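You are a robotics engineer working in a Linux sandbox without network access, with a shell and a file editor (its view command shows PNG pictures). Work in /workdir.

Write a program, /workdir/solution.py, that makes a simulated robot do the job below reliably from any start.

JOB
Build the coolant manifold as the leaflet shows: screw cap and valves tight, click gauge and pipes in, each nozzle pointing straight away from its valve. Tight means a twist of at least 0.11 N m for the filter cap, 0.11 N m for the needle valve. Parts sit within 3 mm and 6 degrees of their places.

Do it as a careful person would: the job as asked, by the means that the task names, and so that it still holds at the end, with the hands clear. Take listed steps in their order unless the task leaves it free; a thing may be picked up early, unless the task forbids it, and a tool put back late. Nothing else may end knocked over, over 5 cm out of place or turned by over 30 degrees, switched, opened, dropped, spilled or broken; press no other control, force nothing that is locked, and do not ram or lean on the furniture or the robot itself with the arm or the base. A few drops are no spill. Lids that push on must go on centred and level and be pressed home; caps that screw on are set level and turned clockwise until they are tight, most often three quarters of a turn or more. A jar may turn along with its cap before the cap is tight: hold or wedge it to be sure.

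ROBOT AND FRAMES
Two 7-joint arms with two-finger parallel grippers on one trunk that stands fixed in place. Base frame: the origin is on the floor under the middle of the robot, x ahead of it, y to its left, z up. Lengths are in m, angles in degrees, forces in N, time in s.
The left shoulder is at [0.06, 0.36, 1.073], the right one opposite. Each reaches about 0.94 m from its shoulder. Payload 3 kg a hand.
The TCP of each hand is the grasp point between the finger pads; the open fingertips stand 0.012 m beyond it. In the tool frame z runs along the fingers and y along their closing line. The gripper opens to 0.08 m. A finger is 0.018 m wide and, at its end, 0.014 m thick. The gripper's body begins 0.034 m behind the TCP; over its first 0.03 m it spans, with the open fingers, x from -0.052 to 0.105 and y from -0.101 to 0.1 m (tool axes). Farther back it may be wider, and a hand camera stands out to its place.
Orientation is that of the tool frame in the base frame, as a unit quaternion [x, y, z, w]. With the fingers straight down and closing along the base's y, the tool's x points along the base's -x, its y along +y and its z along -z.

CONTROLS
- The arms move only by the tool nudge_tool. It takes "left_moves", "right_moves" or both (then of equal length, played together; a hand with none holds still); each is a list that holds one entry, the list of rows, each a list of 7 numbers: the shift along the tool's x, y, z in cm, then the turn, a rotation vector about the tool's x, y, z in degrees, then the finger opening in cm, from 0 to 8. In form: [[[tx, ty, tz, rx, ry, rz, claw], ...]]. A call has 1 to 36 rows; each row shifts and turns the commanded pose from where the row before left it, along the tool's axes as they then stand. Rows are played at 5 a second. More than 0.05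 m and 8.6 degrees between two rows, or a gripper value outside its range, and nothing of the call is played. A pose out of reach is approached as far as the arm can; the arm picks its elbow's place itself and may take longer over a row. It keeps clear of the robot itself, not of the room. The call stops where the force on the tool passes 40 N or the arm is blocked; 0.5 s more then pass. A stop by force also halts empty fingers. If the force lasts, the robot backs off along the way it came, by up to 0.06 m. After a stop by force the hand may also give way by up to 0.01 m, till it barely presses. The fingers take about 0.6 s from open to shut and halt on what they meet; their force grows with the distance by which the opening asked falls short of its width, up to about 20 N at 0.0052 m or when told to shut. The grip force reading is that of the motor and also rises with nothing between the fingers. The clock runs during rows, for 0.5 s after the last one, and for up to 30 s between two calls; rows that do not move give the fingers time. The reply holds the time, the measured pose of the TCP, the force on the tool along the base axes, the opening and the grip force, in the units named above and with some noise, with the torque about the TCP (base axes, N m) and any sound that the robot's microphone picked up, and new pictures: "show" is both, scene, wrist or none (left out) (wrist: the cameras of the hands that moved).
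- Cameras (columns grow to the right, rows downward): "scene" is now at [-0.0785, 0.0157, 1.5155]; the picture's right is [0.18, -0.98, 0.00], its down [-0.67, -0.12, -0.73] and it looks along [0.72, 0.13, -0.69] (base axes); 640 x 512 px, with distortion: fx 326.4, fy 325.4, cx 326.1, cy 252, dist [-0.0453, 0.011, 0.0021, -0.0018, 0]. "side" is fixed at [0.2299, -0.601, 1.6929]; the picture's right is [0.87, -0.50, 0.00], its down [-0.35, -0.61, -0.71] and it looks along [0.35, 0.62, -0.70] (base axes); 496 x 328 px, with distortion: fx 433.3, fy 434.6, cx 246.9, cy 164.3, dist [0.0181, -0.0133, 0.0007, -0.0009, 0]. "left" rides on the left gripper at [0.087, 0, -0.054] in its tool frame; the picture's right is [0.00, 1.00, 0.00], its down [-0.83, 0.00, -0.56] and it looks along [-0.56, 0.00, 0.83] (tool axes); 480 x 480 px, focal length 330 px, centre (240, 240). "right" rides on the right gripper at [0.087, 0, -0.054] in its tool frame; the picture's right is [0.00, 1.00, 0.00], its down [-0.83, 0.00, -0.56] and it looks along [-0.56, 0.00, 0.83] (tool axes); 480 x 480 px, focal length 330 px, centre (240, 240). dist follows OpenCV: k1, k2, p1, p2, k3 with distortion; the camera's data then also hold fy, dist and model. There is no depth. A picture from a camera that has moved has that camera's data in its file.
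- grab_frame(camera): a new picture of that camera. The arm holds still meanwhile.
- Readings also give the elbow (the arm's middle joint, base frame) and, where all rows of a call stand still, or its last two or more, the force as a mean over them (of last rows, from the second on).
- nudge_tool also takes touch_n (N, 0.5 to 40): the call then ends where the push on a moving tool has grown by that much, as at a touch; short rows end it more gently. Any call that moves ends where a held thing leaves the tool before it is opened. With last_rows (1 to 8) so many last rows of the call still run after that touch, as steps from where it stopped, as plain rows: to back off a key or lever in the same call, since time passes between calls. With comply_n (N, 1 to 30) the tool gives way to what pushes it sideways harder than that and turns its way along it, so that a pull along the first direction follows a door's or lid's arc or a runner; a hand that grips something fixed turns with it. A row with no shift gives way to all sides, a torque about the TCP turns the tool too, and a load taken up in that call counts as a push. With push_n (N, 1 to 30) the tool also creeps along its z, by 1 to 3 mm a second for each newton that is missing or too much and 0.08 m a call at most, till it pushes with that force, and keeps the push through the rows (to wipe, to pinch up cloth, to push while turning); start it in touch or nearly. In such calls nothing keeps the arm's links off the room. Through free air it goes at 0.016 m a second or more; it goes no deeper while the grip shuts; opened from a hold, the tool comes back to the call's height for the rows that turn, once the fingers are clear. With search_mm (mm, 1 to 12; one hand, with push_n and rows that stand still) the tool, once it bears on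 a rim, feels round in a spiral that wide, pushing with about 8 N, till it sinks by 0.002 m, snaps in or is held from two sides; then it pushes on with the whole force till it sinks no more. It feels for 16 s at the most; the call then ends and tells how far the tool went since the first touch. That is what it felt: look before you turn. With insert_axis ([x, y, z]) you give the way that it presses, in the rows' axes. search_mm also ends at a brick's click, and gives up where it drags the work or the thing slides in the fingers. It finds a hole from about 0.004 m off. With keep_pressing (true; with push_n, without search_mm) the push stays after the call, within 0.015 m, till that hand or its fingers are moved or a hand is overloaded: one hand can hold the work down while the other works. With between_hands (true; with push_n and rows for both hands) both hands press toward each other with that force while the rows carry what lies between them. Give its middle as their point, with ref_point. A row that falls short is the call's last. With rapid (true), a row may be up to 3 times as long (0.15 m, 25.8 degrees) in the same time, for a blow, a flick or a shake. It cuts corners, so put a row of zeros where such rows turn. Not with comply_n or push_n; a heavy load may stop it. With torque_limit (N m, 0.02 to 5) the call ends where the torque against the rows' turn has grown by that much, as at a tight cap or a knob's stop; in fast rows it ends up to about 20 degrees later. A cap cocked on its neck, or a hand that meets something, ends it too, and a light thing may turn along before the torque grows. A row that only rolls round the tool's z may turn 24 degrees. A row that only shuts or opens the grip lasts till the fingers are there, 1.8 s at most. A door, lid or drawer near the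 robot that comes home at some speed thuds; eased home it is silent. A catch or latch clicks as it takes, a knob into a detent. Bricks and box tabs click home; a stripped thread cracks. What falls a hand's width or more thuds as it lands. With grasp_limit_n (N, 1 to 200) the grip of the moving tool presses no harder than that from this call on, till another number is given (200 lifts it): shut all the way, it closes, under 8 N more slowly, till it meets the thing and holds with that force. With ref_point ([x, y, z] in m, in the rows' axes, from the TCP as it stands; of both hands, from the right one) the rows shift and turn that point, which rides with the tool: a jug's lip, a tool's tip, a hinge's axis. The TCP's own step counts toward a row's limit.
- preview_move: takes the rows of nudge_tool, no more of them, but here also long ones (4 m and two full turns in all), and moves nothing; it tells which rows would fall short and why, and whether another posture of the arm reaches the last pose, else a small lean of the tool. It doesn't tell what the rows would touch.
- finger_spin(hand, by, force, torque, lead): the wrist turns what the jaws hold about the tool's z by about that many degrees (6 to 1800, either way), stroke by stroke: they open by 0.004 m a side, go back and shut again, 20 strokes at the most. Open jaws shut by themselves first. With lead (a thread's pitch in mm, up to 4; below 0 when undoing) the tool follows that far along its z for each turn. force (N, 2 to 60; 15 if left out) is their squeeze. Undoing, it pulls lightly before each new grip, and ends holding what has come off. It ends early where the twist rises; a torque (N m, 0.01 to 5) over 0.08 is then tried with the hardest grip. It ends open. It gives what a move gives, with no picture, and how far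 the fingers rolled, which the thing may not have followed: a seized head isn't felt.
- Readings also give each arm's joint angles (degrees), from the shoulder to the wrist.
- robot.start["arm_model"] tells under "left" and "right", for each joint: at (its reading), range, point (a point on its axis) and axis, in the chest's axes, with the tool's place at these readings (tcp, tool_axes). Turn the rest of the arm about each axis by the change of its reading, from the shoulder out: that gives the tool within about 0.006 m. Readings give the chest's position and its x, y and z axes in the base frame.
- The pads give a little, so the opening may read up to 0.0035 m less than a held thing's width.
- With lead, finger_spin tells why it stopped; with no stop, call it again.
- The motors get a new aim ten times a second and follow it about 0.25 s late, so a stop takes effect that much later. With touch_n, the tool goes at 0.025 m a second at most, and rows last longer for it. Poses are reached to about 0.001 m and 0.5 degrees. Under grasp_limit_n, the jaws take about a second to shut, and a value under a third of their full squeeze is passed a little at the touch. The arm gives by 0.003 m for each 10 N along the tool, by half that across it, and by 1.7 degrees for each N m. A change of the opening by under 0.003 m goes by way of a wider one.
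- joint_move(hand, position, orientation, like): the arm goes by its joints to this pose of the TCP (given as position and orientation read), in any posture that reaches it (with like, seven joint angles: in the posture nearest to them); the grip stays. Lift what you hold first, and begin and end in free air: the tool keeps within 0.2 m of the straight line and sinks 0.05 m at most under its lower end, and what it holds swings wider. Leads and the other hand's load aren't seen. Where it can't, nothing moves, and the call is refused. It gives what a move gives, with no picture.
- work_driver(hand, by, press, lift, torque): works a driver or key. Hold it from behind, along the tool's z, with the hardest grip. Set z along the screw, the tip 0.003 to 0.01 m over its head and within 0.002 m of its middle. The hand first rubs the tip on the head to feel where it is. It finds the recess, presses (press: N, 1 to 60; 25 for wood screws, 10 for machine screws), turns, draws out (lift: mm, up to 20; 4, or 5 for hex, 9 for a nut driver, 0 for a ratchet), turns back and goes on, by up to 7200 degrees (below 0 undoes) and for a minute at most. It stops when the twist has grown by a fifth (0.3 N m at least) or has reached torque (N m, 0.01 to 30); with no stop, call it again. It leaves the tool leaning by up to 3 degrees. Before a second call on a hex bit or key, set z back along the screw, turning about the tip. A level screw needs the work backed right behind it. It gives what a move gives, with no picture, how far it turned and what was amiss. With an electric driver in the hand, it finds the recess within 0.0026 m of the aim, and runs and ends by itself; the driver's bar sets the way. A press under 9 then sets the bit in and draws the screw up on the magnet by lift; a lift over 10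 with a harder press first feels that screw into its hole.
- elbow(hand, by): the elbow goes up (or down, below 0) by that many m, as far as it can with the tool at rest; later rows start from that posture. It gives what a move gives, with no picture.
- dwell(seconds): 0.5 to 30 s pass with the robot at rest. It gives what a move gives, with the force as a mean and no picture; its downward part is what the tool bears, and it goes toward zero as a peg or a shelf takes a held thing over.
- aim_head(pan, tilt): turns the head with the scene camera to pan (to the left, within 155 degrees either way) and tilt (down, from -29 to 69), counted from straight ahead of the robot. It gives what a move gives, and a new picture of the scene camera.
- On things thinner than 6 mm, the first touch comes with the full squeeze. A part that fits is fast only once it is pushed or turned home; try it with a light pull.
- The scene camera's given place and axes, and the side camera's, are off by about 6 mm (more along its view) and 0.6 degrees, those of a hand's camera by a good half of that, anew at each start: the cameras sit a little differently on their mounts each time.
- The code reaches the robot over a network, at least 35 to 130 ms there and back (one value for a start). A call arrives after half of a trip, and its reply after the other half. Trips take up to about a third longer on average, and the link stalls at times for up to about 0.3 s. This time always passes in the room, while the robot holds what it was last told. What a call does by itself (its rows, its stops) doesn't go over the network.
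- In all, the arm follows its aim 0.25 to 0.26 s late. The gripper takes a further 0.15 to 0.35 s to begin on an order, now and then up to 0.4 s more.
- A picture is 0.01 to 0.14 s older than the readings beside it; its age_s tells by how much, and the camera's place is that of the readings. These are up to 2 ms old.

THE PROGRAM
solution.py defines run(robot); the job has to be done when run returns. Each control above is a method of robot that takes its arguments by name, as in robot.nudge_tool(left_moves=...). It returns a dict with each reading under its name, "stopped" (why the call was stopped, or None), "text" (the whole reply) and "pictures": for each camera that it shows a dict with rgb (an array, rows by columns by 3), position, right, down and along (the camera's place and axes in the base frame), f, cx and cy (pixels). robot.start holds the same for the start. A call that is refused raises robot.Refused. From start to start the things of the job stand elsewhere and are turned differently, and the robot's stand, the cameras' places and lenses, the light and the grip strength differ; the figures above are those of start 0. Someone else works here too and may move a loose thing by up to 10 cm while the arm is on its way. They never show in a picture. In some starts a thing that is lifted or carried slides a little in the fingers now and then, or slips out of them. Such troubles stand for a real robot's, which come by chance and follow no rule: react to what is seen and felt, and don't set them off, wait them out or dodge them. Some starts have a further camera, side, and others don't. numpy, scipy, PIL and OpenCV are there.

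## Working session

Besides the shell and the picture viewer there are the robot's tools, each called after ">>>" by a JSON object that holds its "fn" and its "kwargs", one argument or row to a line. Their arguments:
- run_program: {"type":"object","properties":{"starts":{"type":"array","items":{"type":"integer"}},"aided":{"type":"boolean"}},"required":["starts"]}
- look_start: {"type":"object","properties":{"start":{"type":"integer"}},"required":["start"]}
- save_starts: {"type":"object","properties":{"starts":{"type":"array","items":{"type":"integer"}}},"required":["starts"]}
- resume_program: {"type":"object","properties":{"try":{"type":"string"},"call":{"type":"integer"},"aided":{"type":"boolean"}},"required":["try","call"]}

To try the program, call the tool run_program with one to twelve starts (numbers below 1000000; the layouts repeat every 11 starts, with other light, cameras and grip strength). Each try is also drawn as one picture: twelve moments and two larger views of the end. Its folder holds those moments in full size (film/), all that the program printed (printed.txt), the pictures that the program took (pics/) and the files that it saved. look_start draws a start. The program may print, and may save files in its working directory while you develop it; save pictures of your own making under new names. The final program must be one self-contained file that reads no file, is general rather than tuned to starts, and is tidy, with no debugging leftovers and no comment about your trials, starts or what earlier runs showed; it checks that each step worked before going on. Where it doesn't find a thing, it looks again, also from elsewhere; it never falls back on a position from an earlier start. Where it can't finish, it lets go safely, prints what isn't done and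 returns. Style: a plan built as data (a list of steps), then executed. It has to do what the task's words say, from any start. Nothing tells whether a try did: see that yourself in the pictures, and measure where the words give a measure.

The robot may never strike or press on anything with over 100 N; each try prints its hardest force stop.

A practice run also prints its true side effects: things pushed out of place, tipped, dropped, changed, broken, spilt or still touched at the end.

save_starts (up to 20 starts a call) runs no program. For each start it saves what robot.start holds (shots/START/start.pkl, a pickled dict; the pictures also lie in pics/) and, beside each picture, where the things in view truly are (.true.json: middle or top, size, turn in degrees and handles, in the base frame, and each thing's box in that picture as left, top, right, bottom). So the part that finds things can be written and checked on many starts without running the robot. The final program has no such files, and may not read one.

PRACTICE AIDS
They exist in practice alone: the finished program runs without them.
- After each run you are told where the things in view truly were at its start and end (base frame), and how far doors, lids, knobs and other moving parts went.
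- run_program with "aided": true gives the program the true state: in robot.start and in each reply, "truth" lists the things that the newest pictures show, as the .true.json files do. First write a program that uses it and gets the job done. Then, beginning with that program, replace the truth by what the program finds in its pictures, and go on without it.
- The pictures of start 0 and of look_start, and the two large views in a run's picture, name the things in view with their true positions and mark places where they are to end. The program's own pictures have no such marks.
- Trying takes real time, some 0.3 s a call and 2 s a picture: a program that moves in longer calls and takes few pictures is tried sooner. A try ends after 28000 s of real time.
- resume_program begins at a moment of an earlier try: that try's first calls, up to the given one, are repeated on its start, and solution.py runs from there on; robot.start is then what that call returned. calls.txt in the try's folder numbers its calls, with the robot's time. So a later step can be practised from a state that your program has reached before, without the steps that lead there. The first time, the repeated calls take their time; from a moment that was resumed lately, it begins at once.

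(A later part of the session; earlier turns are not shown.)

```bash
cd /workdir; sed -n 1,505p src/30_bench.py
```

```text
# ---------------------------------------------------------------- what is where, and where a hand can go

HAND = np.array([[(-12, -101, -42), (12, 101, -34)], [(-21, -102, -64), (21, 102, -42)],
                 [(-34, -104, -115), (34, 104, -64)], [(-55, -55, -260), (55, 55, -115)],
                 [(-53, -18, -86), (-20, 18, -44)], [(68, -24, -92), (110, 24, -47)]]) * MM
WRIST = np.array([(0, -70, 0), (40, 70, 0)]) * MM
MOVE_COST, RISE_COST = 3.0, 50.0
BLOCK_LIFT, PART_LIFT, PART_MARGIN = 10 * MM, 22 * MM, 12 * MM
SLIDE = PART_LIFT + 4 * MM  # how much lower than it was taken a part may come to hang
HOVER = 45 * MM
MOST_LEAN = 86.0
PLUMB = np.array([[0, 0, 0], [0, 0, 1.0]])

# frame: the thing's frame on the tool once the pads have shut.
# sure: the grasp tells how the part is turned about its axis, so that the part can be made fast from it.
Grasp = namedtuple("Grasp", "cost arm tool frame width opening sure")
# frame: the held thing's frame on the tool. shape, quality: what the camera saw of it when it was taken.
Held = namedtuple("Held", "arm thing frame width sure shape quality", defaults=(None,) * 4)


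def box_gap(frames, box, points):
    """For each frame, the least distance between points and a box that rides in it."""
    if not len(points):
        return np.full(len(frames), np.inf)
    into, points = np.float32(inverse(frames)), np.float32(points)
    middle, half = np.float32(box.mean(-2)).reshape(-1, 3), np.float32(np.ptp(box, axis=-2) / 2).reshape(-1, 3)
    gaps = []
    for chunk in np.array_split(into, 1 + len(into) * len(points) // 100000):
        local = chunk[:, :3, :3] @ points.T + chunk[:, :3, 3:]
        gaps.append(np.min([(np.maximum(abs(local - m[:, None]) - h[:, None], 0) ** 2).sum(1).min(1, initial=9)
                            for m, h in zip(middle, half)], 0))
    return np.sqrt(np.concatenate(gaps))


def box_lift(frames, box, points, margin):
    """For each frame, how far it has to rise for its boxes to pass over the points with a margin."""
    into, points = np.float32(inverse(frames)), np.float32(points)
    local = into[:, :3, :3] @ points.T + into[:, :3, 3:]
    up = np.where(abs(into[:, :3, 2:3]) < 1e-4, np.float32(1e-4), into[:, :3, 2:3])
    lifts = []
    for low, high in np.float32(np.sort(box.reshape(-1, 2, 3), 1) + [[-margin], [margin]]):
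        near, far = (local - low[:, None]) / up, (local - high[:, None]) / up
        enter, leave = np.minimum(near, far).max(1), np.maximum(near, far).min(1)
        lifts.append(np.where(enter < leave, leave, -1).max(1, initial=-1))
    return np.max(lifts, 0)


def lowest(frames, box):
    """For each frame, the height of the lowest corner of its boxes above the table."""
    up = frames[:, 2, :3]
    middle, half = box.mean(-2).reshape(-1, 3), np.ptp(box, axis=-2).reshape(-1, 3) / 2
    return (up @ middle.T - abs(up) @ half.T).min(1) + frames[:, 2, 3] - TABLE_Z


def hand_boxes(opening):
    finger = np.array([[(-9.5, 0, -12), (9.5, 15, 12.3)], [(-11, 2, -34), (11, 27, -12)]]) * MM + LEFT * opening / 2
    return np.vstack([HAND, finger, finger * [1, -1, 1]])


def hand_gap(tools, opening, points, arm=None):
    """For each tool pose, the room between points and the hand, with the wrist if the arm is given."""
    if len(tools) and len(points):
        middle = tools[:, :3, 3].mean(0)
        reach = 0.33 + np.linalg.norm(tools[:, :3, 3] - middle, axis=1).max()
        points = points[np.linalg.norm(points - middle, axis=1) < reach]
    gap = box_gap(tools, hand_boxes(opening), points)
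    if arm:
        back, z = tools[:, :3, 3] - 0.207 * tools[:, :3, 2], tools[:, :3, 2]
        inward = arm.model.shoulder + 0.15 * UP - back
        inward = unit(inward - z * np.sum(inward * z, 1, keepdims=True))
        wrist = pose(back + 0.088 * inward, np.stack([inward, np.cross(z, inward), z], -1))
        gap = np.minimum(gap, np.minimum(box_gap(wrist, WRIST, points), lowest(wrist, WRIST)) - 0.06)
    return gap


def clearance(arm, tools, opening, points, held=None, level=0.0):
    """Likewise with what the hand holds, and with the table up to a level."""
    gap = np.minimum(hand_gap(tools, opening, points, arm), lowest(tools, hand_boxes(opening)) - level)
    if held:
        frames, box = tools @ held.frame, held.thing.kind.box
        gap = np.minimum(gap, np.minimum(box_gap(frames, box, points), lowest(frames, box) - level))
    return gap


def lean_of(tools):
    return angle_between(tools[..., :3, 2], -UP)


def pad_axes(tool):
    """Level along the pads, across them, and up."""
    return np.column_stack([unit(np.cross(tool[:3, 1], UP)), tool[:3, 1], UP])


def between_pads(frame, kind):
    """A standing part's frame on the tool once the pads have centred it and squared it up."""
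    z = unit(frame[:3, 2] * [1, 0, 1])
    x = frame[:3, 0] * [1, not kind.bent, 1]
    x = unit(x - z * (x @ z))
    axes = np.column_stack([x, np.cross(z, x), z])
    touch = UP * inverse(frame)[2, 3]
    return pose(carry(frame, touch) * [1, 0, 1] - axes @ touch, axes)


def axes_across(line, on_ends):
    """Tool axes from above with the pads on both sides of a line, or on its two ends."""
    if on_ends:
        closing = unit(line * [1, 1, 0]) * np.array([[1], [-1]])[:2 * (abs(line[2]) < 0.5)]
    else:
        closing = turn(line, np.arange(0, 360, 12.0)) @ unit(np.cross(line, UP + 1e-6 * AHEAD))
        closing = closing[abs(closing[:, 2]) < 0.45]
    index, lean = combinations(range(len(closing)), (0, -10, 10, -20, 20, -27, 27, -35, 35, -45, 45, -55, 55, -65, 65))
    y = closing[index.astype(int)]
    z = (turn(y, lean) @ unit(y * y[:, 2:] - UP)[..., None])[..., 0]
    return np.stack([np.cross(y, z), y, z], -1)


def raising_hold(kind):
    """The frame on the tool of a part that was taken off the bare table for standing it up."""
    rest = next(rest for rest, _ in kind.rests if abs(rest[2, 2]) < 0.5)
    tool = pose(carry(rest, kind.holds[0][0]), hand_axes(heading(-rest[:3, 2]), 20 if kind.bent else 27))
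    return inverse(shifted(tool, UP * max(0.0, 1.3 * MM - lowest(tool[None], hand_boxes(kind.width))[0]))) @ rest


class Thing:
    """A thing on the table. step is the step whose hole it sits in, sunk how much of its foot is hidden."""

    def __init__(self, kind, frame=None, sunk=0.0):
        self.kind, self.frame, self.sunk, self.step, self.fast = kind, frame, sunk, None, False

    @property
    def upright(self):
        return angle_between(self.frame[:3, 2], UP) < 12

    @property
    def middle(self):
        return carry(self.frame, self.kind.box.mean(0))


class Bench:
    """What the robot knows of the table, and the plans that follow from it. Nothing here moves."""

    def __init__(self, arms, table, leaflet):
        self.arms, self.table = arms, table
        self.leaflet = np.vstack([leaflet + height * UP for height in np.arange(0.01, 0.32, 0.025)])
        self.block = Thing(BLOCK)
        self.holders = []
        self.unknown = TALL.box[1, 2] + 0.01
        self.parts = [Thing(step.part) for step in PLAN]

    def mounted(self):
        return [part for part in self.parts if part.step]

    def set_block(self, frame):
        for part in self.mounted():
            part.frame = frame @ inverse(self.block.frame) @ part.frame
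        self.block.frame = frame

    def block_shape(self, without=None):
        """The block as it looks by now."""
        parts = [part for part in self.mounted() if part is not without]
        filled = [part.step.hole for part in self.mounted()]
        shape = sum((marks for hole, marks in HOLES.items() if hole not in filled), BLOCK.shape)
        for part in parts:
            shape += part.kind.shape.above(part.sunk).placed(inverse(self.block.frame) @ part.frame)
        return shape

    @staticmethod
    def points(things):
        known = [thing for thing in things if thing.frame is not None]
        return np.vstack([np.zeros((0, 3))] + [carry(thing.frame, thing.kind.points) for thing in known])

    def other_parts(self, *without):
        """The shape of all the parts that are known but these."""
        return sum((part.kind.shape.above(part.sunk).placed(part.frame) for part in self.parts
                    if part.frame is not None and part not in without), Shape())

    def obstacles(self, *without):
        things = [self.block] + self.holders + self.parts
        return np.vstack([self.leaflet, self.points(thing for thing in things if thing not in without)])

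    def table_margin(self, points):
        on_table = carry(inverse(self.table), points.reshape(-1, 3))[:, :2]
        return np.min(np.array(TABLE_SIZE) / 2 - abs(on_table), 1).reshape(points.shape[:-1])

    def block_margin(self, frames):
        return self.table_margin(carry(frames, np.column_stack(combinations((-115, 115), (-32, 32), [0])) * MM)).min(1)

    def floor(self, place, reach):
        """The height above the table of the highest flat top within reach of a place."""
        plates = [plate for plate in [self.block] + self.holders
                  if np.all(abs(carry(inverse(plate.frame), place)[:2]) < plate.kind.size[:2] / 2 + reach)]
        return max((plate.kind.size[2] for plate in plates), default=0.0)

    def vacancy(self, without):
        """A test of whether a place is over the table, not behind the leaflet, and not taken by a known thing."""
        fittings = carry(self.block.frame, BLOCK.fittings)
        taken = np.vstack([self.obstacles(self.block, *self.holders, *without), fittings])
        foot = cv2.convexHull(np.float32(self.leaflet[:, :2])) if len(self.leaflet) else None

        def is_free(place):
            return ((foot is None or cv2.pointPolygonTest(foot, tuple(place[:2]), False) < 0)
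                    and self.table_margin(place) > -0.01 and place[2] > TABLE_Z + self.floor(place, -2 * MM)
                    and np.linalg.norm(taken - place, axis=1).min() > 8 * MM)
        return is_free

    def buried(self, kind, frame):
        """Whether a part would reach deeper into the block than any hole lets it."""
        local = carry(inverse(self.block.frame) @ frame, kind.points)
        return np.all(abs(local) < BLOCK.size * [0.48, 0.45, 0.25], 1).any()

    def route(self, arm, start, goal, opening, points, held=None, highest=0.3):
        """The lowest clear way between two poses, or None. With the block it rather goes round things than over."""
        def room(tools):
            return clearance(arm, tools, opening, points, held)

        def clear(tools):
            off = tools[:, None] - ends
            away = np.linalg.norm(off[..., :2, 3], axis=-1) + 0.05 * np.linalg.norm(off[..., :3, 0], axis=-1)
            return np.all(room(tools) >= np.minimum((at_ends + 0.1 * away).min(1), 8 * MM if with_block else 20 * MM))

        ends, with_block = np.stack([start, goal]), held and held.thing is self.block
        at_ends = 0.8 * room(ends)
        way = arm.between(start, goal, 0.02)
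        half = way[len(way) // 2]
        detours = [[], [pose(half[:3, 3], hand_axes(split_axes(half)[1]))]]
        if with_block:
            aside = toward(heading(goal[:3, 3] - start[:3, 3]) + 90)
            detours += [[pose(half[:3, 3] + far * aside, frame[:3, :3])]
                        for far in (0, 0.05, -0.05, 0.11, -0.11) for frame in (start, goal, half)]
        for rise in (0, 0.02, 0.04, 0.06, 0.09, 0.12, 0.16, 0.22, 0.3):
            level = min(start[2, 3], goal[2, 3]) + rise
            for detour in detours if rise <= highest else ():
                way = [raised(point, level) for point in (start, *detour, goal)]
                if any(self.table_margin(point[:3, 3]) < 0.06 for point in detour) and held:
                    continue
                tools = np.concatenate([arm.between(a, b, 0.015) for a, b in zip(way, way[1:])])
                if clear(tools[::4]) and clear(tools) and arm.model.passes([*tools[1::2], *way[1:]]):
                    return way[int(level <= start[2, 3]):] + [goal] * int(level > goal[2, 3])
        return None

    def low_route(self, arm, start, goal, points, held):
        """A way on which a held part stays low and off the table's edge, so that a slip does little harm; or None."""
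        hand, box = hand_boxes(held.width), held.thing.kind.box
        points = points[np.argsort(-points[:, 2])]
        tops = points[np.unique((points[:, :2] / (6 * MM)).round(), axis=0, return_index=True)[1]]

        def leg(a, b):
            tools = arm.between(a, b, 0.015)
            parts = tools @ held.frame
            near = tops[box_gap(pose(tops), PLUMB, tools[::3, :3, 3] * [1, 1, 0] + UP) < 0.25]
            lift = np.max([box_lift(tools, hand, near, PART_MARGIN), PART_MARGIN - lowest(tools, hand),
                           box_lift(parts, box, near, PART_MARGIN) + SLIDE - PART_MARGIN,
                           PART_LIFT - lowest(parts, box)], 0)
            return shifted(tools, lift[:, None] * UP)

        asides = [np.zeros(3), *0.07 * toward(np.arange(0, 360, 45.0))]
        outs = [(shifted(start, aside), leg(start, shifted(start, aside))) for aside in asides]
        backs = [(shifted(goal, aside), leg(shifted(goal, aside), goal)) for aside in asides]
        ways, first = [], leg(start, start)
        for (out, leaving), (back, coming) in itertools.product(outs, backs):
            way = np.concatenate([first, leaving, leg(out, back), coming])
            index = np.arange(len(way))
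            ramps = way[:, 2, 3] - 0.015 * np.maximum(0, abs(index - index[:, None]) - 1)
            way[:, 2, 3] = np.max([ramps.max(1), start[2, 3] - 0.015 * index, goal[2, 3] - 0.015 * index[::-1]], 0)
            parts = way @ held.frame
            risk = lowest(parts, box) + 0.03 + 0.2 * ramp(self.table_margin(parts[:, :3, 3]), 0.07, 0.0)
            ways.append((risk.sum() + 10 * risk.max(), way))
        for _, way in sorted(ways, key=lambda entry: entry[0])[:12]:
            if arm.model.passes(way) and hand_gap(way, held.width, points, arm).min() > 5 * MM:
                return [*way, goal]
        return None

    def way_out(self, arm, rise):
        """The way on which opened fingers leave a thing: straight up, or first back where they might catch under it."""
        depths = np.array([25, 35, 45, 0] if lean_of(arm.tool) > 56 else [0, 25, 35, 45])
        backs, rises = arm.tool @ pose(-depths[:, None] * MM * UP), np.linspace(0, rise, 12)[:, None] * UP
        ways = [np.concatenate([arm.between(arm.tool, back, 4 * MM), shifted(back, rises)]) for back in backs]
        points = self.obstacles()
        gaps = [hand_gap(way, arm.width, points).min() * arm.model.passes(way[::6]) for way in ways]
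        back = backs[np.argmax(np.minimum(gaps, 0.8 * min(5 * MM, hand_gap(arm.tool[None], arm.width, points)[0])))]
        if np.abs(back - arm.tool).max() > 1e-6: log("way out", np.linalg.norm((back - arm.tool)[:3, 3]))
        return [back] * (not np.allclose(back, arm.tool)) + [shifted(back, rise * UP)]

    def rate(self, arm, tools, opening, points, rise, gap_needed=2.5 * MM):
< truncated lines 285-286 >
...t(tools), np.inf)
        for height in (0, rise / 3, rise * 2 / 3, rise):
            live = np.flatnonzero(np.isfinite(cost))
            gap = hand_gap(shifted(tools[live], height * UP), opening, points, arm)
            cost[live] += np.where(gap > gap_needed, (0.6 if height else 2.0) * ramp(gap, 10 * MM, 0) ** 2, np.inf)
        live = np.flatnonzero(np.isfinite(cost))
        cost[live] += 0.3 * arm.model.strain(shifted(tools[live], rise * UP))
        return cost

    def viewpoints(self, arm, target, distance, count, held, off_plumb=32.0, facing=None, unlike=None):
        """Poses from which the hand's camera sees a target, as different as is comfortable."""
        bearing = float(arm.model.bearing(target))
        yaw, lean, span = combinations(bearing + np.arange(-180, 180, 15), (-25, -12, 0, 12, 25, 40), (1, 1.3, 1.7))
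        camera = pose(axes=hand_axes(yaw, lean, bearing)) @ CAMERA_MOUNT
        aim = unit(camera[:, :3, 2] - 0.08 * camera[:, :3, 1])
        tools = pose(target - aim * distance * span[:, None] - camera[:, :3, 3], hand_axes(yaw, lean, bearing))
        cost = arm.model.strain(tools) + ((angle_between(aim, -UP) - off_plumb) / 20) ** 2
        cost += (lean / 40) ** 2 + 4 * (span - 1)
        cost += 0 if facing is None else (wrap(yaw - facing) / 40) ** 2
        cost += 0.2 * (wrap(yaw - split_axes(arm.tool)[1]) / 180) ** 2
        live = np.flatnonzero(np.isfinite(cost))
        points = self.obstacles(held.thing) if held else self.obstacles()
        cost[live[clearance(arm, tools[live], OPEN, points, held, self.unknown) < 0.025]] = np.inf
        chosen = []
        for _ in range(count):
            if unlike is not None:
                cost += 6 * ramp(angle_between(aim, unlike), 48, 0) ** 2
            if np.isfinite(cost.min()):
                chosen.append((cost.min(), tools[cost.argmin()]))
                unlike = aim[cost.argmin()]
                cost[cost.argmin()] = np.inf
        return chosen

    def above_floor(self, tools, opening, grip):
        """Tool poses raised until the fingers clear what a part lies on."""
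        floor = self.floor(grip, 10 * MM)
        floor = floor + 1.2 * MM if 0 < floor < grip[2] - TABLE_Z else 0.0
        return shifted(tools, UP * np.maximum(0, floor + 1.3 * MM - lowest(tools, hand_boxes(opening)))[:, None])

    def holds(self, part, points, spare, twists):
        """Sets of tool axes for a part, each with its cost, point, width, and the part's frame as the pads shut.

        A pipe can be taken askew, as the pads turn it in its hole or on what it lies on.
        """
        kind, frame = part.kind, part.frame
        if not part.upright:
            near, holds = KDTree(points), kind.holds if spare else kind.holds[:1]
            for (rank, (point, axis, width)), twist in itertools.product(enumerate(holds), twists):
                spins = turn(UP, np.linspace(0, twist, 5))
                turned = np.array([pivoted(frame, carry(frame, point), spin) for spin in spins])
                rubs = (near.query(carry(turned, kind.points))[0] < 3 * MM).sum(1)
                axes = axes_across(turned[-1, :3, 2 if axis is None else axis], axis is None)
                extra = min(rank, 1) + (axis is None) + abs(twist) / 25 + 4 * ramp(rubs.max() - rubs[0], 2, 12)
                yield axes, extra + (axes[:, 2, 1] / 0.3) ** 2, point, width, turned[-1], twist
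        elif kind.bent:
            spout = np.array([[0, kind.box[0, 1], kind.box[1, 2] - 12 * MM], kind.box[1] + 0.06 * UP])
            for twist in (0, -12, 12, -24, 24, -36, 36, -50, 50):
                turned = frame @ pose(axes=turn(UP, np.linspace(0, twist, 6)))
                if not twist or box_gap(turned, spout, points).min() > 5 * MM:
                    nozzle = turned[-1, :3, 0]
                    axes = hand_axes(*combinations(heading(nozzle) + np.array([0, 180]), np.arange(-50, 51, 5)))
                    hides_foot = axes[:, :, 0] @ nozzle > 0
                    extra = abs(twist) / 40 + (1.5 if kind is SHORT else 0.5) * hides_foot
                    yield axes, extra, kind.grip, kind.width, turned[-1], twist
        else:
            leans = (0, -10, 10, -20, 20, -30, 30, -40, 40, -48, 48)
            axes = hand_axes(*combinations(heading(frame[:3, 0]) + np.arange(0, 360, 15), leans))
            yield axes, 0.0, kind.grip, kind.width, frame, 0

    def grasps(self, part, without=(), spare=False):
        """The ways to take a part where it is, the best first; with spare, also the makeshift ones."""
        kind, frame = part.kind, part.frame
        points, own = self.obstacles(part, *without), carry(frame, kind.points)
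        loose_pipe, found = kind.bent and not part.upright, []
        rounds = [(0,)] + [(-18, 18, -35, 35, -50, 50)] * (spare and loose_pipe)
        for twists, (play, tight) in itertools.product(rounds, ((7 * MM, 0.0), (4 * MM, 1.0), (2 * MM, 2.5))):
            for axes, extra, point, width, taken, twist in self.holds(part, points, spare, twists):
                grip = carry(taken, point)
                opening = width + 2 * MM + 2 * play + 26 * MM * math.tan(math.radians(abs(twist)))
                tools = self.above_floor(pose(grip - 4 * MM * axes[:, :, 2], axes), opening, grip)
                tilt = angle_between(-axes[:, :, 2], frame[:3, 2])
                base = tight + extra + (np.minimum(tilt, 90) / 40) ** 2 + (lean_of(tools) / 60) ** 2 + 0.5 * (tilt > 5)
                fine = hand_gap(tools, opening, own) > 1.5 * MM
                fine &= abs(carry(inverse(tools), grip)).max(1, initial=0) < 10.5 * MM
                if loose_pipe:
                    fine &= hand_gap(tools, width + 4 * MM, carry(taken, kind.points)) > 0.5 * MM
                    base += 4 * ramp(lean_of(tools), 40, 65)
                tools, base = tools[fine], base[fine]
                for arm in self.arms:
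                    costs = base + self.rate(arm, tools, opening, points, HOVER, min(2.5 * MM, play / 2))
                    for cost, tool in zip(costs[np.isfinite(costs)], tools[np.isfinite(costs)]):
                        in_hand = between_pads(inverse(tool) @ taken, kind) if part.upright else inverse(tool) @ taken
                        found.append(Grasp(cost, arm, tool, in_hand, width, opening, part.upright))
            if found and min(grasp.cost for grasp in found) < (2.5 if part.upright else 5.0) + tight + 3 * any(twists):
                break
        return sorted(found, key=lambda grasp: grasp.cost)

    def put_costs(self, arm, part, in_hand, width, frames):
        """The costs of bringing a held part to each of the frames."""
        tools = frames @ inverse(in_hand)
        cost = self.rate(arm, tools, width + 7 * MM, self.obstacles(part), 0.05, 1.5 * MM)
        return np.where(lean_of(tools) < MOST_LEAN, cost + 1.5 * ramp(lean_of(tools), 55, MOST_LEAN) ** 2, np.inf)

    def seat_frames(self, step, any_facing=False):
        step = stopover(step) if any_facing else step
        facings = np.arange(0, 360, 15.0) if step.facing is None or any_facing else np.array([step.facing], float)
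        return self.block.frame @ seat(step, step.home, facings)

    def transfer(self, part, grasps, frames):
        """The best grasp that also lets the part down at one of the frames: (cost, grasp), or None."""
        groups = {}
        for grasp in grasps:
            tools = frames @ inverse(grasp.frame)
            if np.any((lean_of(tools) < MOST_LEAN) & (lowest(tools, hand_boxes(grasp.width)) > 1 * MM)):
                group = groups.setdefault((grasp.arm, grasp.width), {})
                if len(group) * len(frames) < 400:
                    group.setdefault(tuple(grasp.frame[:3, 2 * (len(frames) > 1):].ravel().round(2)), grasp)
        plans = []
        for (arm, width), group in groups.items():
            own = list(group.values())
            in_hands = np.repeat([grasp.frame for grasp in own], len(frames), 0)
            cost = self.put_costs(arm, part, in_hands, width, np.tile(frames, (len(own), 1, 1)))
            least = cost.reshape(len(own), -1).min(1)
            plans += [(grasp.cost + best, grasp) for grasp, best in zip(own, least) if np.isfinite(best)]
        return min(plans, key=lambda plan: plan[0], default=None)

    def misturn(self, frames, step):
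        """How far frames are turned from the way that a step's part has to face."""
        return angle_between(frames[..., :3, 0], (self.block.frame @ seat(step, 0))[:3, 0])

    def part_turn(self, part, grasps, step):
        """For a part at its stopover that no grasp turns all the way: the transfer that turns it farthest, or None."""
        frames = sorted(self.seat_frames(step, True), key=lambda frame: self.misturn(frame, step))
        better = [frame for frame in frames if self.misturn(frame, step) < self.misturn(part.frame, step) - 20]
        return next(filter(None, (self.transfer(part, grasps, frame[None]) for frame in better)), None)

    def bare_places(self, part, step, arms, bringer=None):
        """A few places with room round them, from which the arms get to the step's hole; the best first."""
        points = self.obstacles(part)
        spots = Patch(self.table, np.array(TABLE_SIZE) / 2 - 0.08, 0.03).places.reshape(-1, 3)
        room = box_gap(pose(spots), PLUMB, points) - part.kind.box[1, 2] / 2
        tall = box_gap(pose(spots), PLUMB, points[points[:, 2] > TABLE_Z + 0.05])
        hole = carry(self.block.frame, seat(step, 0)[:3, 3])
        cost = np.min([reach_cost(arm, spots) + np.minimum(reach_cost(arm, hole), 5) for arm in arms], 0)
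        cost += reach_cost(bringer, spots) if bringer else 0.0
        cost += np.where(room > 0.025, 2 * ramp(room, 0.08, 0.02) + 2 * ramp(tall, 0.2, 0.1), np.inf)
        cost += 4 * np.linalg.norm(spots - part.middle, axis=1) + 2 * ramp(self.table_margin(spots), 0.16, 0.06)
        for _ in range(6):
            if np.isfinite(cost.min()):
                spot = spots[cost.argmin()]
                cost[np.linalg.norm(spots - spot, axis=1) < 0.07] = np.inf
                yield spot

    def standing_frames(self, part, step, bringer=None):
        """For each bare place, the frames of a part that stands just above it."""
        for spot in () if part.kind.bent else self.bare_places(part, step, self.arms, bringer):
            yield pose(spot + 2 * MM * UP, turn(UP, np.arange(0, 360, 15.0)))

    def raising_arms(self, part, step, bringer):
        """The arms that could stand a part up once an arm has laid it out for them."""
        arms = [arm for arm in self.arms if list(self.bare_places(part, step, [arm], bringer))]
        if not part.kind.bent:
            return arms
        hold, frames = raising_hold(part.kind), self.seat_frames(step, True)
        return [arm for arm in arms if np.isfinite(self.put_costs(arm, part, hold, part.kind.width, frames).min())]

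    def lying_frame(self, held, step):
        """Where to lay a held part, as flat as its hold allows and turned so that it can be raised; or None."""
        kind, points = held.thing.kind, self.obstacles(held.thing)
        lean, aside = combinations(np.arange(-49, 36, 7), (-24, -12, 0, 12, 24))
        tools = pose(axes=hand_axes(0 * lean, lean) @ turn(AHEAD, aside))
        body = carry(tools @ held.frame, kind.points)
        bottom = np.minimum(body[..., 2].min(1), lowest(tools, hand_boxes(held.width + 12 * MM)) + TABLE_Z - 0.5 * MM)
        fall = body[..., 2].mean(1) - bottom + 0.03 * abs((tools @ held.frame)[:, 2, 2])
        fall += 0.1 * MM * np.hypot(lean, aside)
        flat = shifted(tools @ held.frame, np.c_[-body.mean(1)[:, :2], 2 * MM - bottom])[np.argsort(fall)[:5]]
        turned = (pose(axes=turn(UP, np.arange(0, 360, 15.0))) @ flat[:, None]).reshape(-1, 4, 4)
        arms, plans = self.raising_arms(held.thing, step, held.arm) or [held.arm], []
        for rank, spot in enumerate(self.bare_places(held.thing, step, arms, held.arm)):
            frames = shifted(turned, spot)
            grips = carry(frames, kind.holds[0][0]) * [1, 1, 0] + (TABLE_Z + 0.03) * UP
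            onward = pose(grips, hand_axes(heading(-frames[:, :3, 2]), 24))
            cost = self.put_costs(held.arm, held.thing, held.frame, held.width + 5 * MM, frames)
            cost += np.repeat(np.sort(fall)[:5], 24) / (5 * MM) + 0.5 * rank
            cost += np.min([self.rate(arm, onward, kind.width + 0.016, points, HOVER).clip(max=9) for arm in arms], 0)
            plans.append((cost.min(), frames[cost.argmin()]))
        cost, frame = min(plans, key=lambda plan: plan[0], default=(np.inf, None))
        return frame if np.isfinite(cost) else None

    def plan_shove(self, part):
        """How to get a part that lies hemmed in or far out into the open: (arm, its pose, opening, shift), or None.

        The fingers go round the part any old way, or else push it from behind.
        """
        points, own = self.obstacles(part), carry(part.frame, part.kind.points)
        ways = toward(np.arange(0, 360, 15.0))
        track = own + (np.linspace(0, 0.05, 12)[:, None, None] * ways)[:, :, None]
        far = np.min([np.linalg.norm((track.mean(2) - arm.model.shoulder)[..., :2], axis=-1) for arm in self.arms], 0)
        trouble = (8 * ramp(KDTree(points).query(track)[0].min(2), 8 * MM, 0).mean(0) + 12 * ramp(far[-1], 0.7, 0.9)
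                   + 12 * ramp(KDTree(points[:, :2]).query(track[-1, ..., :2])[0], 0.07, 0).mean(1)
                   + 12 * ramp(self.table_margin(track[-1]).min(1), 0.06, 0.0))
        trouble[far[-1] > np.maximum(0.83, far[0] - 0.01)] = np.inf
        inner = np.linspace(*part.kind.shape.ends.swapaxes(0, 1), 6).reshape(-1, 3)
        spots = carry(part.frame, np.unique(inner.round(2), axis=0))
        plans, wide = [], min(OPEN, part.kind.width + 0.04)
        for arm, (way, bother), opening in itertools.product(self.arms, zip(ways, trouble), (wide, 0.0)):
            index, yaw, lean = combinations(range(len(spots)), heading(way) + np.arange(0, 360, 90), (0, 15, 30, 42))
            axes, spot = hand_axes(yaw, lean, arm.model.bearing(part.middle)), spots[index.astype(int)]
            tools = pose(spot - 12 * MM * axes[:, :, 2] - (0.0 if opening else 0.028) * way, axes)
            if part.kind.bent:
                level = np.maximum(spot[:, 2] - TABLE_Z - 6 * MM, 1.5 * MM)
            else:
                level = 1.5 * MM + self.floor(part.middle, 0.0)
            tools = shifted(tools, (level - lowest(tools, hand_boxes(opening)))[:, None] * UP)
            off_middle = spot - own.mean(0) if opening else np.cross(spot - own.mean(0), way) * UP
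            cost = np.linalg.norm(off_middle, axis=1) / 0.015 + (lean / 30) ** 2 + 3 * (not opening)
            cost[abs(axes[:, 2, 1]) * opening > 5 * MM] = np.inf
            live = np.isfinite(cost)
            cost[live] += self.rate(arm, tools[live], opening, np.vstack([points, own]), HOVER)
            for share in (0.25, 0.5, 0.75, 1):
```

```bash
cd /workdir; python final.py; cp final_solution.py solution.py; python -c "import solution"; cp -r src /tmp/src_026; cp solution.py /tmp/solution_026.py; df -h . | tail -1
```

```text
2400 lines; 0 over 120
/dev/vda        252G  2.1G   80G   3% /
```

>>> {"fn": "run_program", "kwargs": {
  "starts": [116,117,118,119,120,121,122,123,124,125,126,127]
}}

```text
start 116: the program ran to its end; ended at 1228 s after 444 calls; force stops 0; side effects: none; picture: runs/026_start116/film.png
truly, at the start (base frame, m): manifold block middle [0.819, 0.23, 0.759], turned -3.0 degrees; gauze strainer middle [0.8, 0.11, 0.764], turned -111.0 degrees; filter cap middle [0.676, -0.212, 0.756], turned -61.0 degrees; pressure gauge middle [0.8, 0.636, 0.766], turned 129.0 degrees; needle valve middle [0.595, 0.381, 0.758], turned -175.0 degrees; short nozzle pipe middle [0.897, -0.022, 0.784], turned 93.0 degrees; needle valve middle [0.626, 0.076, 0.758], turned 5.0 degrees; middle nozzle pipe middle [0.908, -0.065, 0.797], turned 118.0 degrees; needle valve middle [0.647, 0.348, 0.758], turned -8.0 degrees; tall nozzle pipe middle [0.885, 0.036, 0.809], turned 103.0 degrees; valve holder middle [0.715, 0.46, 0.75], turned -90.0 degrees
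truly, at the end (base frame, m): manifold block middle [0.693, 0.16, 0.759], turned 106.0 degrees; gauze strainer middle [0.714, 0.088, 0.77], turned -111.0 degrees; filter cap middle [0.715, 0.088, 0.786], turned -52.0 degrees; pressure gauge middle [0.7, 0.136, 0.784], turned 108.0 degrees; needle valve middle [0.644, 0.262, 0.779], turned -167.0 degrees; short nozzle pipe middle [0.728, 0.189, 0.788], turned 106.0 degrees; needle valve middle [0.671, 0.172, 0.779], turned 9.0 degrees; middle nozzle pipe middle [0.714, 0.234, 0.8], turned 106.0 degrees; needle valve middle [0.658, 0.217, 0.779], turned 1.0 degrees; tall nozzle pipe middle [0.701, 0.279, 0.813], turned 107.0 degrees

start 117: the program ran to its end; ended at 1124 s after 339 calls; force stops 0; side effects: none; picture: runs/026_start117/film.png
truly, at the start (base frame, m): manifold block middle [0.893, 0.128, 0.759], turned 103.0 degrees; gauze strainer middle [0.641, 0.205, 0.764], turned -109.0 degrees; filter cap middle [0.721, 0.075, 0.756], turned -150.0 degrees; pressure gauge middle [0.757, 0.554, 0.766], turned 15.0 degrees; needle valve middle [0.654, 0.36, 0.758], turned -93.0 degrees; short nozzle pipe middle [0.798, -0.194, 0.784], turned 43.0 degrees; needle valve middle [0.741, 0.252, 0.758], turned 143.0 degrees; middle nozzle pipe middle [0.772, -0.23, 0.797], turned 68.0 degrees; needle valve middle [0.622, 0.003, 0.758], turned -89.0 degrees; tall nozzle pipe middle [0.835, -0.147, 0.809], turned 53.0 degrees; valve holder middle [0.765, 0.41, 0.75], turned -90.0 degrees; pipe holder middle [0.782, -0.176, 0.753], turned -127.0 degrees
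truly, at the end (base frame, m): manifold block middle [0.674, -0.036, 0.759], turned 75.0 degrees; gauze strainer middle [0.655, -0.109, 0.77], turned -124.0 degrees; filter cap middle [0.655, -0.108, 0.786], turned -157.0 degrees; pressure gauge middle [0.668, -0.06, 0.784], turned 74.0 degrees; needle valve middle [0.662, -0.014, 0.779], turned -100.0 degrees; short nozzle pipe middle [0.719, -0.029, 0.788], turned 75.0 degrees; needle valve middle [0.674, 0.031, 0.779], turned 136.0 degrees; middle nozzle pipe middle [0.731, 0.016, 0.8], turned 75.0 degrees; needle valve middle [0.686, 0.077, 0.779], turned -97.0 degrees; tall nozzle pipe middle [0.743, 0.062, 0.813], turned 76.0 degrees

start 118: the program ran to its end; ended at 1080 s after 366 calls; force stops 0; side effects: none; picture: runs/026_start118/film.png
truly, at the start (base frame, m): manifold block middle [0.735, 0.112, 0.759], turned -99.0 degrees; gauze strainer middle [0.58, 0.16, 0.764], turned -31.0 degrees; filter cap middle [0.631, -0.125, 0.756], turned 101.0 degrees; pressure gauge middle [0.813, 0.533, 0.766], turned -103.0 degrees; needle valve middle [0.609, 0.224, 0.758], turned -111.0 degrees; short nozzle pipe middle [0.783, -0.192, 0.784], turned 41.0 degrees; needle valve middle [0.83, 0.175, 0.758], turned 66.0 degrees; middle nozzle pipe middle [0.755, -0.227, 0.797], turned 67.0 degrees; needle valve middle [0.627, 0.491, 0.758], turned -131.0 degrees; tall nozzle pipe middle [0.82, -0.146, 0.809], turned 52.0 degrees; valve holder middle [0.715, 0.41, 0.75], turned -90.0 degrees; pipe holder middle [0.767, -0.174, 0.753], turned -128.0 degrees
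truly, at the end (base frame, m): manifold block middle [0.67, 0.089, 0.759], turned -122.0 degrees; gauze strainer middle [0.71, 0.152, 0.77], turned -33.0 degrees; filter cap middle [0.71, 0.152, 0.786], turned 122.0 degrees; pressure gauge middle [0.683, 0.11, 0.784], turned -123.0 degrees; needle valve middle [0.675, 0.064, 0.779], turned -114.0 degrees; short nozzle pipe middle [0.625, 0.095, 0.788], turned -121.0 degrees; needle valve middle [0.65, 0.024, 0.779], turned 109.0 degrees; middle nozzle pipe middle [0.6, 0.055, 0.8], turned -122.0 degrees; needle valve middle [0.624, -0.016, 0.779], turned -123.0 degrees; tall nozzle pipe middle [0.575, 0.016, 0.813], turned -123.0 degrees

start 119: the program ran to its end; ended at 1023 s after 321 calls; force stops 0; side effects: none; picture: runs/026_start119/film.png
truly, at the start (base frame, m): manifold block middle [0.717, 0.013, 0.759], turned 178.0 degrees; gauze strainer middle [0.679, -0.078, 0.764], turned -94.0 degrees; filter cap middle [0.82, 0.153, 0.756], turned -38.0 degrees; pressure gauge middle [0.644, 0.23, 0.766], turned 140.0 degrees; needle valve middle [0.849, 0.494, 0.758], turned 127.0 degrees; short nozzle pipe middle [0.793, -0.151, 0.784], turned 57.0 degrees; needle valve middle [0.579, 0.173, 0.758], turned 75.0 degrees; middle nozzle pipe middle [0.775, -0.192, 0.797], turned 82.0 degrees; needle valve middle [0.665, 0.131, 0.758], turned 7.0 degrees; tall nozzle pipe middle [0.817, -0.097, 0.809], turned 67.0 degrees; pipe holder middle [0.773, -0.138, 0.753], turned -113.0 degrees; valve holder middle [0.715, 0.41, 0.75], turned -90.0 degrees
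truly, at the end (base frame, m): manifold block middle [0.614, -0.031, 0.759], turned 92.0 degrees; gauze strainer middle [0.617, -0.106, 0.77], turned -92.0 degrees; filter cap middle [0.616, -0.106, 0.786], turned -16.0 degrees; pressure gauge middle [0.615, -0.056, 0.784], turned 90.0 degrees; needle valve middle [0.592, 0.08, 0.779], turned 163.0 degrees; short nozzle pipe middle [0.654, -0.012, 0.788], turned 92.0 degrees; needle valve middle [0.594, 0.033, 0.779], turned 85.0 degrees; middle nozzle pipe middle [0.653, 0.035, 0.8], turned 91.0 degrees; needle valve middle [0.595, -0.014, 0.779], turned 16.0 degrees; tall nozzle pipe middle [0.651, 0.082, 0.813], turned 92.0 degrees

start 120: the program ran to its end; ended at 1152 s after 387 calls; force stops 0; side effects: none; picture: runs/026_start120/film.png
truly, at the start (base frame, m): manifold block middle [0.81, 0.129, 0.759], turned 89.0 degrees; gauze strainer middle [0.697, 0.1, 0.764], turned 64.0 degrees; filter cap middle [0.746, -0.274, 0.756], turned -28.0 degrees; pressure gauge middle [0.646, 0.173, 0.766], turned 17.0 degrees; needle valve middle [0.591, 0.402, 0.758], turned -16.0 degrees; short nozzle pipe middle [0.781, -0.143, 0.784], turned 87.0 degrees; needle valve middle [0.788, 0.563, 0.749], turned -37.0 degrees; middle nozzle pipe middle [0.787, -0.187, 0.797], turned 112.0 degrees; needle valve middle [0.679, 0.306, 0.749], turned 128.0 degrees; tall nozzle pipe middle [0.775, -0.084, 0.809], turned 97.0 degrees; valve holder middle [0.742, 0.431, 0.75], turned -120.0 degrees
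truly, at the end (base frame, m): manifold block middle [0.605, -0.029, 0.759], turned 91.0 degrees; gauze strainer middle [0.607, -0.103, 0.77], turned 65.0 degrees; filter cap middle [0.607, -0.103, 0.786], turned -20.0 degrees; pressure gauge middle [0.606, -0.053, 0.784], turned 91.0 degrees; needle valve middle [0.586, 0.036, 0.779], turned -11.0 degrees; short nozzle pipe middle [0.646, -0.009, 0.788], turned 93.0 degrees; needle valve middle [0.585, 0.083, 0.779], turned 118.0 degrees; middle nozzle pipe middle [0.645, 0.037, 0.8], turned 91.0 degrees; needle valve middle [0.587, -0.011, 0.779], turned 69.0 degrees; tall nozzle pipe middle [0.644, 0.084, 0.813], turned 90.0 degrees

start 121: the program ran to its end; ended at 1202 s after 406 calls; force stops 0; side effects: none; picture: runs/026_start121/film.png
truly, at the start (base frame, m): manifold block middle [0.812, 0.051, 0.759], turned -175.0 degrees; gauze strainer middle [0.706, 0.13, 0.764], turned -93.0 degrees; filter cap middle [0.628, -0.117, 0.756], turned -142.0 degrees; pressure gauge middle [0.867, 0.368, 0.766], turned 159.0 degrees; needle valve middle [0.606, 0.369, 0.758], turned -80.0 degrees; short nozzle pipe middle [0.834, -0.161, 0.784], turned 91.0 degrees; needle valve middle [0.744, 0.214, 0.758], turned -138.0 degrees; middle nozzle pipe middle [0.842, -0.205, 0.797], turned 116.0 degrees; needle valve middle [0.664, 0.128, 0.758], turned -8.0 degrees; tall nozzle pipe middle [0.824, -0.103, 0.809], turned 101.0 degrees; pipe holder middle [0.81, -0.161, 0.753], turned -79.0 degrees; valve holder middle [0.715, 0.41, 0.75], turned -90.0 degrees
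truly, at the end (base frame, m): manifold block middle [0.59, 0.062, 0.759], turned 91.0 degrees; gauze strainer middle [0.591, -0.014, 0.77], turned -92.0 degrees; filter cap middle [0.59, -0.013, 0.786], turned 73.0 degrees; pressure gauge middle [0.59, 0.037, 0.784], turned 91.0 degrees; needle valve middle [0.571, 0.174, 0.779], turned -112.0 degrees; short nozzle pipe middle [0.63, 0.081, 0.788], turned 92.0 degrees; needle valve middle [0.571, 0.127, 0.779], turned -86.0 degrees; middle nozzle pipe middle [0.63, 0.127, 0.8], turned 90.0 degrees; needle valve middle [0.571, 0.08, 0.779], turned -3.0 degrees; tall nozzle pipe middle [0.63, 0.174, 0.813], turned 90.0 degrees
  setback: the right arm stopped: stopped in row 8 (right hand): the held thing left the tool

start 122: the program ran to its end; ended at 1109 s after 389 calls; force stops 0; side effects: none; picture: runs/026_start122/film.png
truly, at the start (base frame, m): manifold block middle [0.714, 0.155, 0.759], turned 162.0 degrees; gauze strainer middle [0.703, -0.018, 0.764], turned 169.0 degrees; filter cap middle [0.666, -0.261, 0.756], turned 76.0 degrees; pressure gauge middle [0.677, 0.57, 0.766], turned 41.0 degrees; needle valve middle [0.592, 0.494, 0.758], turned -171.0 degrees; short nozzle pipe middle [0.895, -0.091, 0.784], turned 60.0 degrees; needle valve middle [0.622, 0.323, 0.758], turned -34.0 degrees; middle nozzle pipe middle [0.88, -0.133, 0.797], turned 85.0 degrees; needle valve middle [0.737, 0.554, 0.758], turned -68.0 degrees; tall nozzle pipe middle [0.917, -0.036, 0.809], turned 70.0 degrees; valve holder middle [0.715, 0.41, 0.75], turned -90.0 degrees
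truly, at the end (base frame, m): manifold block middle [0.636, 0.09, 0.759], turned 79.0 degrees; gauze strainer middle [0.621, 0.016, 0.77], turned 173.0 degrees; filter cap middle [0.622, 0.017, 0.786], turned 84.0 degrees; pressure gauge middle [0.631, 0.066, 0.784], turned 78.0 degrees; needle valve middle [0.631, 0.157, 0.779], turned 170.0 degrees; short nozzle pipe middle [0.68, 0.1, 0.788], turned 78.0 degrees; needle valve middle [0.622, 0.111, 0.779], turned -35.0 degrees; middle nozzle pipe middle [0.688, 0.146, 0.8], turned 78.0 degrees; needle valve middle [0.64, 0.204, 0.779], turned -60.0 degrees; tall nozzle pipe middle [0.697, 0.191, 0.813], turned 75.0 degrees

start 123: the program ran to its end; ended at 1081 s after 355 calls; force stops 0; side effects: none; picture: runs/026_start123/film.png
truly, at the start (base frame, m): manifold block middle [0.832, 0.109, 0.759], turned 176.0 degrees; gauze strainer middle [0.623, 0.033, 0.764], turned -80.0 degrees; filter cap middle [0.653, -0.202, 0.756], turned -8.0 degrees; pressure gauge middle [0.69, 0.196, 0.766], turned -127.0 degrees; needle valve middle [0.624, 0.511, 0.758], turned 42.0 degrees; short nozzle pipe middle [0.844, -0.049, 0.784], turned 116.0 degrees; needle valve middle [0.743, 0.271, 0.758], turned 70.0 degrees; middle nozzle pipe middle [0.871, -0.085, 0.797], turned 142.0 degrees; needle valve middle [0.653, 0.455, 0.758], turned 44.0 degrees; tall nozzle pipe middle [0.81, -0.001, 0.809], turned 126.0 degrees; valve holder middle [0.715, 0.41, 0.75], turned -90.0 degrees; pipe holder middle [0.823, -0.059, 0.753], turned -54.0 degrees
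truly, at the end (base frame, m): manifold block middle [0.642, 0.0, 0.759], turned 93.0 degrees; gauze strainer middle [0.646, -0.075, 0.77], turned 132.0 degrees; filter cap middle [0.646, -0.075, 0.786], turned 1.0 degrees; pressure gauge middle [0.643, -0.025, 0.784], turned 93.0 degrees; needle valve middle [0.618, 0.111, 0.779], turned 48.0 degrees; short nozzle pipe middle [0.682, 0.02, 0.788], turned 93.0 degrees; needle valve middle [0.623, 0.017, 0.779], turned 84.0 degrees; middle nozzle pipe middle [0.679, 0.067, 0.8], turned 93.0 degrees; needle valve middle [0.62, 0.064, 0.779], turned 17.0 degrees; tall nozzle pipe middle [0.677, 0.114, 0.813], turned 94.0 degrees

start 124: the program ran to its end; ended at 1270 s after 463 calls; force stops 0; side effects: none; picture: runs/026_start124/film.png
truly, at the start (base frame, m): manifold block middle [0.8, 0.18, 0.759], turned 31.0 degrees; gauze strainer middle [0.608, -0.288, 0.764], turned 23.0 degrees; filter cap middle [0.677, -0.051, 0.756], turned -157.0 degrees; pressure gauge middle [0.741, 0.487, 0.754], turned 16.0 degrees; needle valve middle [0.618, 0.167, 0.758], turned 151.0 degrees; short nozzle pipe middle [0.824, -0.149, 0.784], turned 60.0 degrees; needle valve middle [0.721, 0.015, 0.758], turned -173.0 degrees; middle nozzle pipe middle [0.809, -0.191, 0.797], turned 85.0 degrees; needle valve middle [0.838, 0.423, 0.758], turned -77.0 degrees; tall nozzle pipe middle [0.845, -0.094, 0.809], turned 70.0 degrees; valve holder middle [0.669, 0.435, 0.75], turned -105.0 degrees
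truly, at the end (base frame, m): manifold block middle [0.579, -0.019, 0.759], turned 92.0 degrees; gauze strainer middle [0.581, -0.094, 0.77], turned 40.0 degrees; filter cap middle [0.581, -0.094, 0.786], turned -152.0 degrees; pressure gauge middle [0.58, -0.044, 0.784], turned 93.0 degrees; needle valve middle [0.559, 0.046, 0.779], turned 155.0 degrees; short nozzle pipe middle [0.619, 0.0, 0.788], turned 91.0 degrees; needle valve middle [0.56, -0.001, 0.779], turned -171.0 degrees; middle nozzle pipe middle [0.618, 0.047, 0.8], turned 91.0 degrees; needle valve middle [0.558, 0.093, 0.779], turned -46.0 degrees; tall nozzle pipe middle [0.617, 0.095, 0.813], turned 92.0 degrees
  setback: the right arm stopped: stopped in row 8 (right hand): the held thing left the tool

start 125: the program ran to its end; ended at 1026 s after 322 calls; force stops 0; side effects: none; picture: runs/026_start125/film.png
truly, at the start (base frame, m): manifold block middle [0.728, 0.068, 0.759], turned 4.0 degrees; gauze strainer middle [0.648, -0.119, 0.764], turned 104.0 degrees; filter cap middle [0.608, -0.24, 0.756], turned -135.0 degrees; pressure gauge middle [0.605, 0.437, 0.766], turned 54.0 degrees; needle valve middle [0.848, 0.314, 0.758], turned -81.0 degrees; short nozzle pipe middle [0.834, -0.177, 0.784], turned 56.0 degrees; needle valve middle [0.773, 0.142, 0.758], turned 139.0 degrees; middle nozzle pipe middle [0.816, -0.218, 0.797], turned 81.0 degrees; needle valve middle [0.789, 0.276, 0.758], turned 162.0 degrees; tall nozzle pipe middle [0.859, -0.124, 0.809], turned 66.0 degrees; pipe holder middle [0.814, -0.164, 0.753], turned -114.0 degrees; valve holder middle [0.715, 0.41, 0.75], turned -90.0 degrees
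truly, at the end (base frame, m): manifold block middle [0.643, 0.073, 0.759], turned 91.0 degrees; gauze strainer middle [0.645, -0.002, 0.77], turned 106.0 degrees; filter cap middle [0.645, -0.001, 0.786], turned -126.0 degrees; pressure gauge middle [0.644, 0.049, 0.784], turned 90.0 degrees; needle valve middle [0.622, 0.185, 0.779], turned -119.0 degrees; short nozzle pipe middle [0.684, 0.093, 0.788], turned 92.0 degrees; needle valve middle [0.625, 0.091, 0.779], turned 145.0 degrees; middle nozzle pipe middle [0.682, 0.14, 0.8], turned 92.0 degrees; needle valve middle [0.624, 0.138, 0.779], turned -176.0 degrees; tall nozzle pipe middle [0.681, 0.186, 0.813], turned 91.0 degrees

start 126: the program ran to its end; ended at 1039 s after 329 calls; force stops 0; side effects: none; picture: runs/026_start126/film.png
truly, at the start (base frame, m): manifold block middle [0.568, -0.491, 0.759], turned -138.0 degrees; gauze strainer middle [0.653, -0.541, 0.764], turned -110.0 degrees; filter cap middle [0.364, -0.544, 0.756], turned -75.0 degrees; pressure gauge middle [0.901, -0.134, 0.766], turned -32.0 degrees; needle valve middle [0.53, -0.295, 0.758], turned -35.0 degrees; short nozzle pipe middle [0.438, -0.7, 0.784], turned 48.0 degrees; needle valve middle [0.602, -0.262, 0.758], turned -37.0 degrees; middle nozzle pipe middle [0.414, -0.738, 0.797], turned 73.0 degrees; needle valve middle [0.559, -0.375, 0.758], turned -153.0 degrees; tall nozzle pipe middle [0.47, -0.65, 0.809], turned 58.0 degrees; pipe holder middle [0.42, -0.684, 0.753], turned -122.0 degrees; valve holder middle [0.76, -0.251, 0.75], turned -135.0 degrees
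truly, at the end (base frame, m): manifold block middle [0.596, -0.451, 0.759], turned -166.0 degrees; gauze strainer middle [0.669, -0.433, 0.77], turned -110.0 degrees; filter cap middle [0.669, -0.433, 0.786], turned -67.0 degrees; pressure gauge middle [0.62, -0.445, 0.784], turned -166.0 degrees; needle valve middle [0.537, -0.484, 0.779], turned 20.0 degrees; short nozzle pipe middle [0.569, -0.416, 0.788], turned -166.0 degrees; needle valve middle [0.492, -0.495, 0.779], turned 9.0 degrees; middle nozzle pipe middle [0.523, -0.427, 0.8], turned -167.0 degrees; needle valve middle [0.583, -0.473, 0.779], turned -149.0 degrees; tall nozzle pipe middle [0.477, -0.438, 0.813], turned -166.0 degrees

start 127: the program ran to its end; ended at 1148 s after 401 calls; force stops 0; side effects: none; picture: runs/026_start127/film.png
truly, at the start (base frame, m): manifold block middle [0.819, 0.23, 0.759], turned -3.0 degrees; gauze strainer middle [0.8, 0.11, 0.764], turned -111.0 degrees; filter cap middle [0.676, -0.212, 0.756], turned -61.0 degrees; pressure gauge middle [0.8, 0.636, 0.766], turned 129.0 degrees; needle valve middle [0.595, 0.381, 0.758], turned -175.0 degrees; short nozzle pipe middle [0.897, -0.022, 0.784], turned 93.0 degrees; needle valve middle [0.626, 0.076, 0.758], turned 5.0 degrees; middle nozzle pipe middle [0.908, -0.065, 0.797], turned 118.0 degrees; needle valve middle [0.647, 0.348, 0.758], turned -8.0 degrees; tall nozzle pipe middle [0.885, 0.036, 0.809], turned 103.0 degrees; pipe holder middle [0.874, -0.023, 0.753], turned -77.0 degrees; valve holder middle [0.715, 0.46, 0.75], turned -90.0 degrees
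truly, at the end (base frame, m): manifold block middle [0.702, 0.138, 0.759], turned 105.0 degrees; gauze strainer middle [0.722, 0.065, 0.77], turned -113.0 degrees; filter cap middle [0.721, 0.066, 0.786], turned 126.0 degrees; pressure gauge middle [0.708, 0.114, 0.784], turned 106.0 degrees; needle valve middle [0.656, 0.242, 0.779], turned -22.0 degrees; short nozzle pipe middle [0.737, 0.166, 0.788], turned 105.0 degrees; needle valve middle [0.68, 0.151, 0.779], turned 14.0 degrees; middle nozzle pipe middle [0.725, 0.211, 0.8], turned 104.0 degrees; needle valve middle [0.668, 0.196, 0.779], turned 59.0 degrees; tall nozzle pipe middle [0.713, 0.257, 0.813], turned 104.0 degrees
```

```bash
cd /workdir; ls runs/026_start121; cat runs/026_start*/printed.txt; grep -n "finger_spin" runs/026_start121/calls.txt | cut -c1-400; tail -5 runs/026_start121/calls.txt | cut -c1-300
```

```text
calls.txt
film
film.png
pics
printed.txt
solution.py
  setback: the right arm stopped: stopped in row 8 (right hand): the held thing left the tool
  setback: the right arm stopped: stopped in row 8 (right hand): the held thing left the tool
120:120 318.0 s finger_spin
121:121 358.2 s finger_spin
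150:150 485.8 s finger_spin
151:151 534.8 s finger_spin
179:179 643.0 s finger_spin
180:180 678.9 s finger_spin
206:206 792.2 s finger_spin
207:207 840.0 s finger_spin
402 1193.9 s nudge_tool
403 1195.6 s nudge_tool
404 1195.7 s grab_frame
405 1198.0 s nudge_tool
406 1202.3 s joint_move
```

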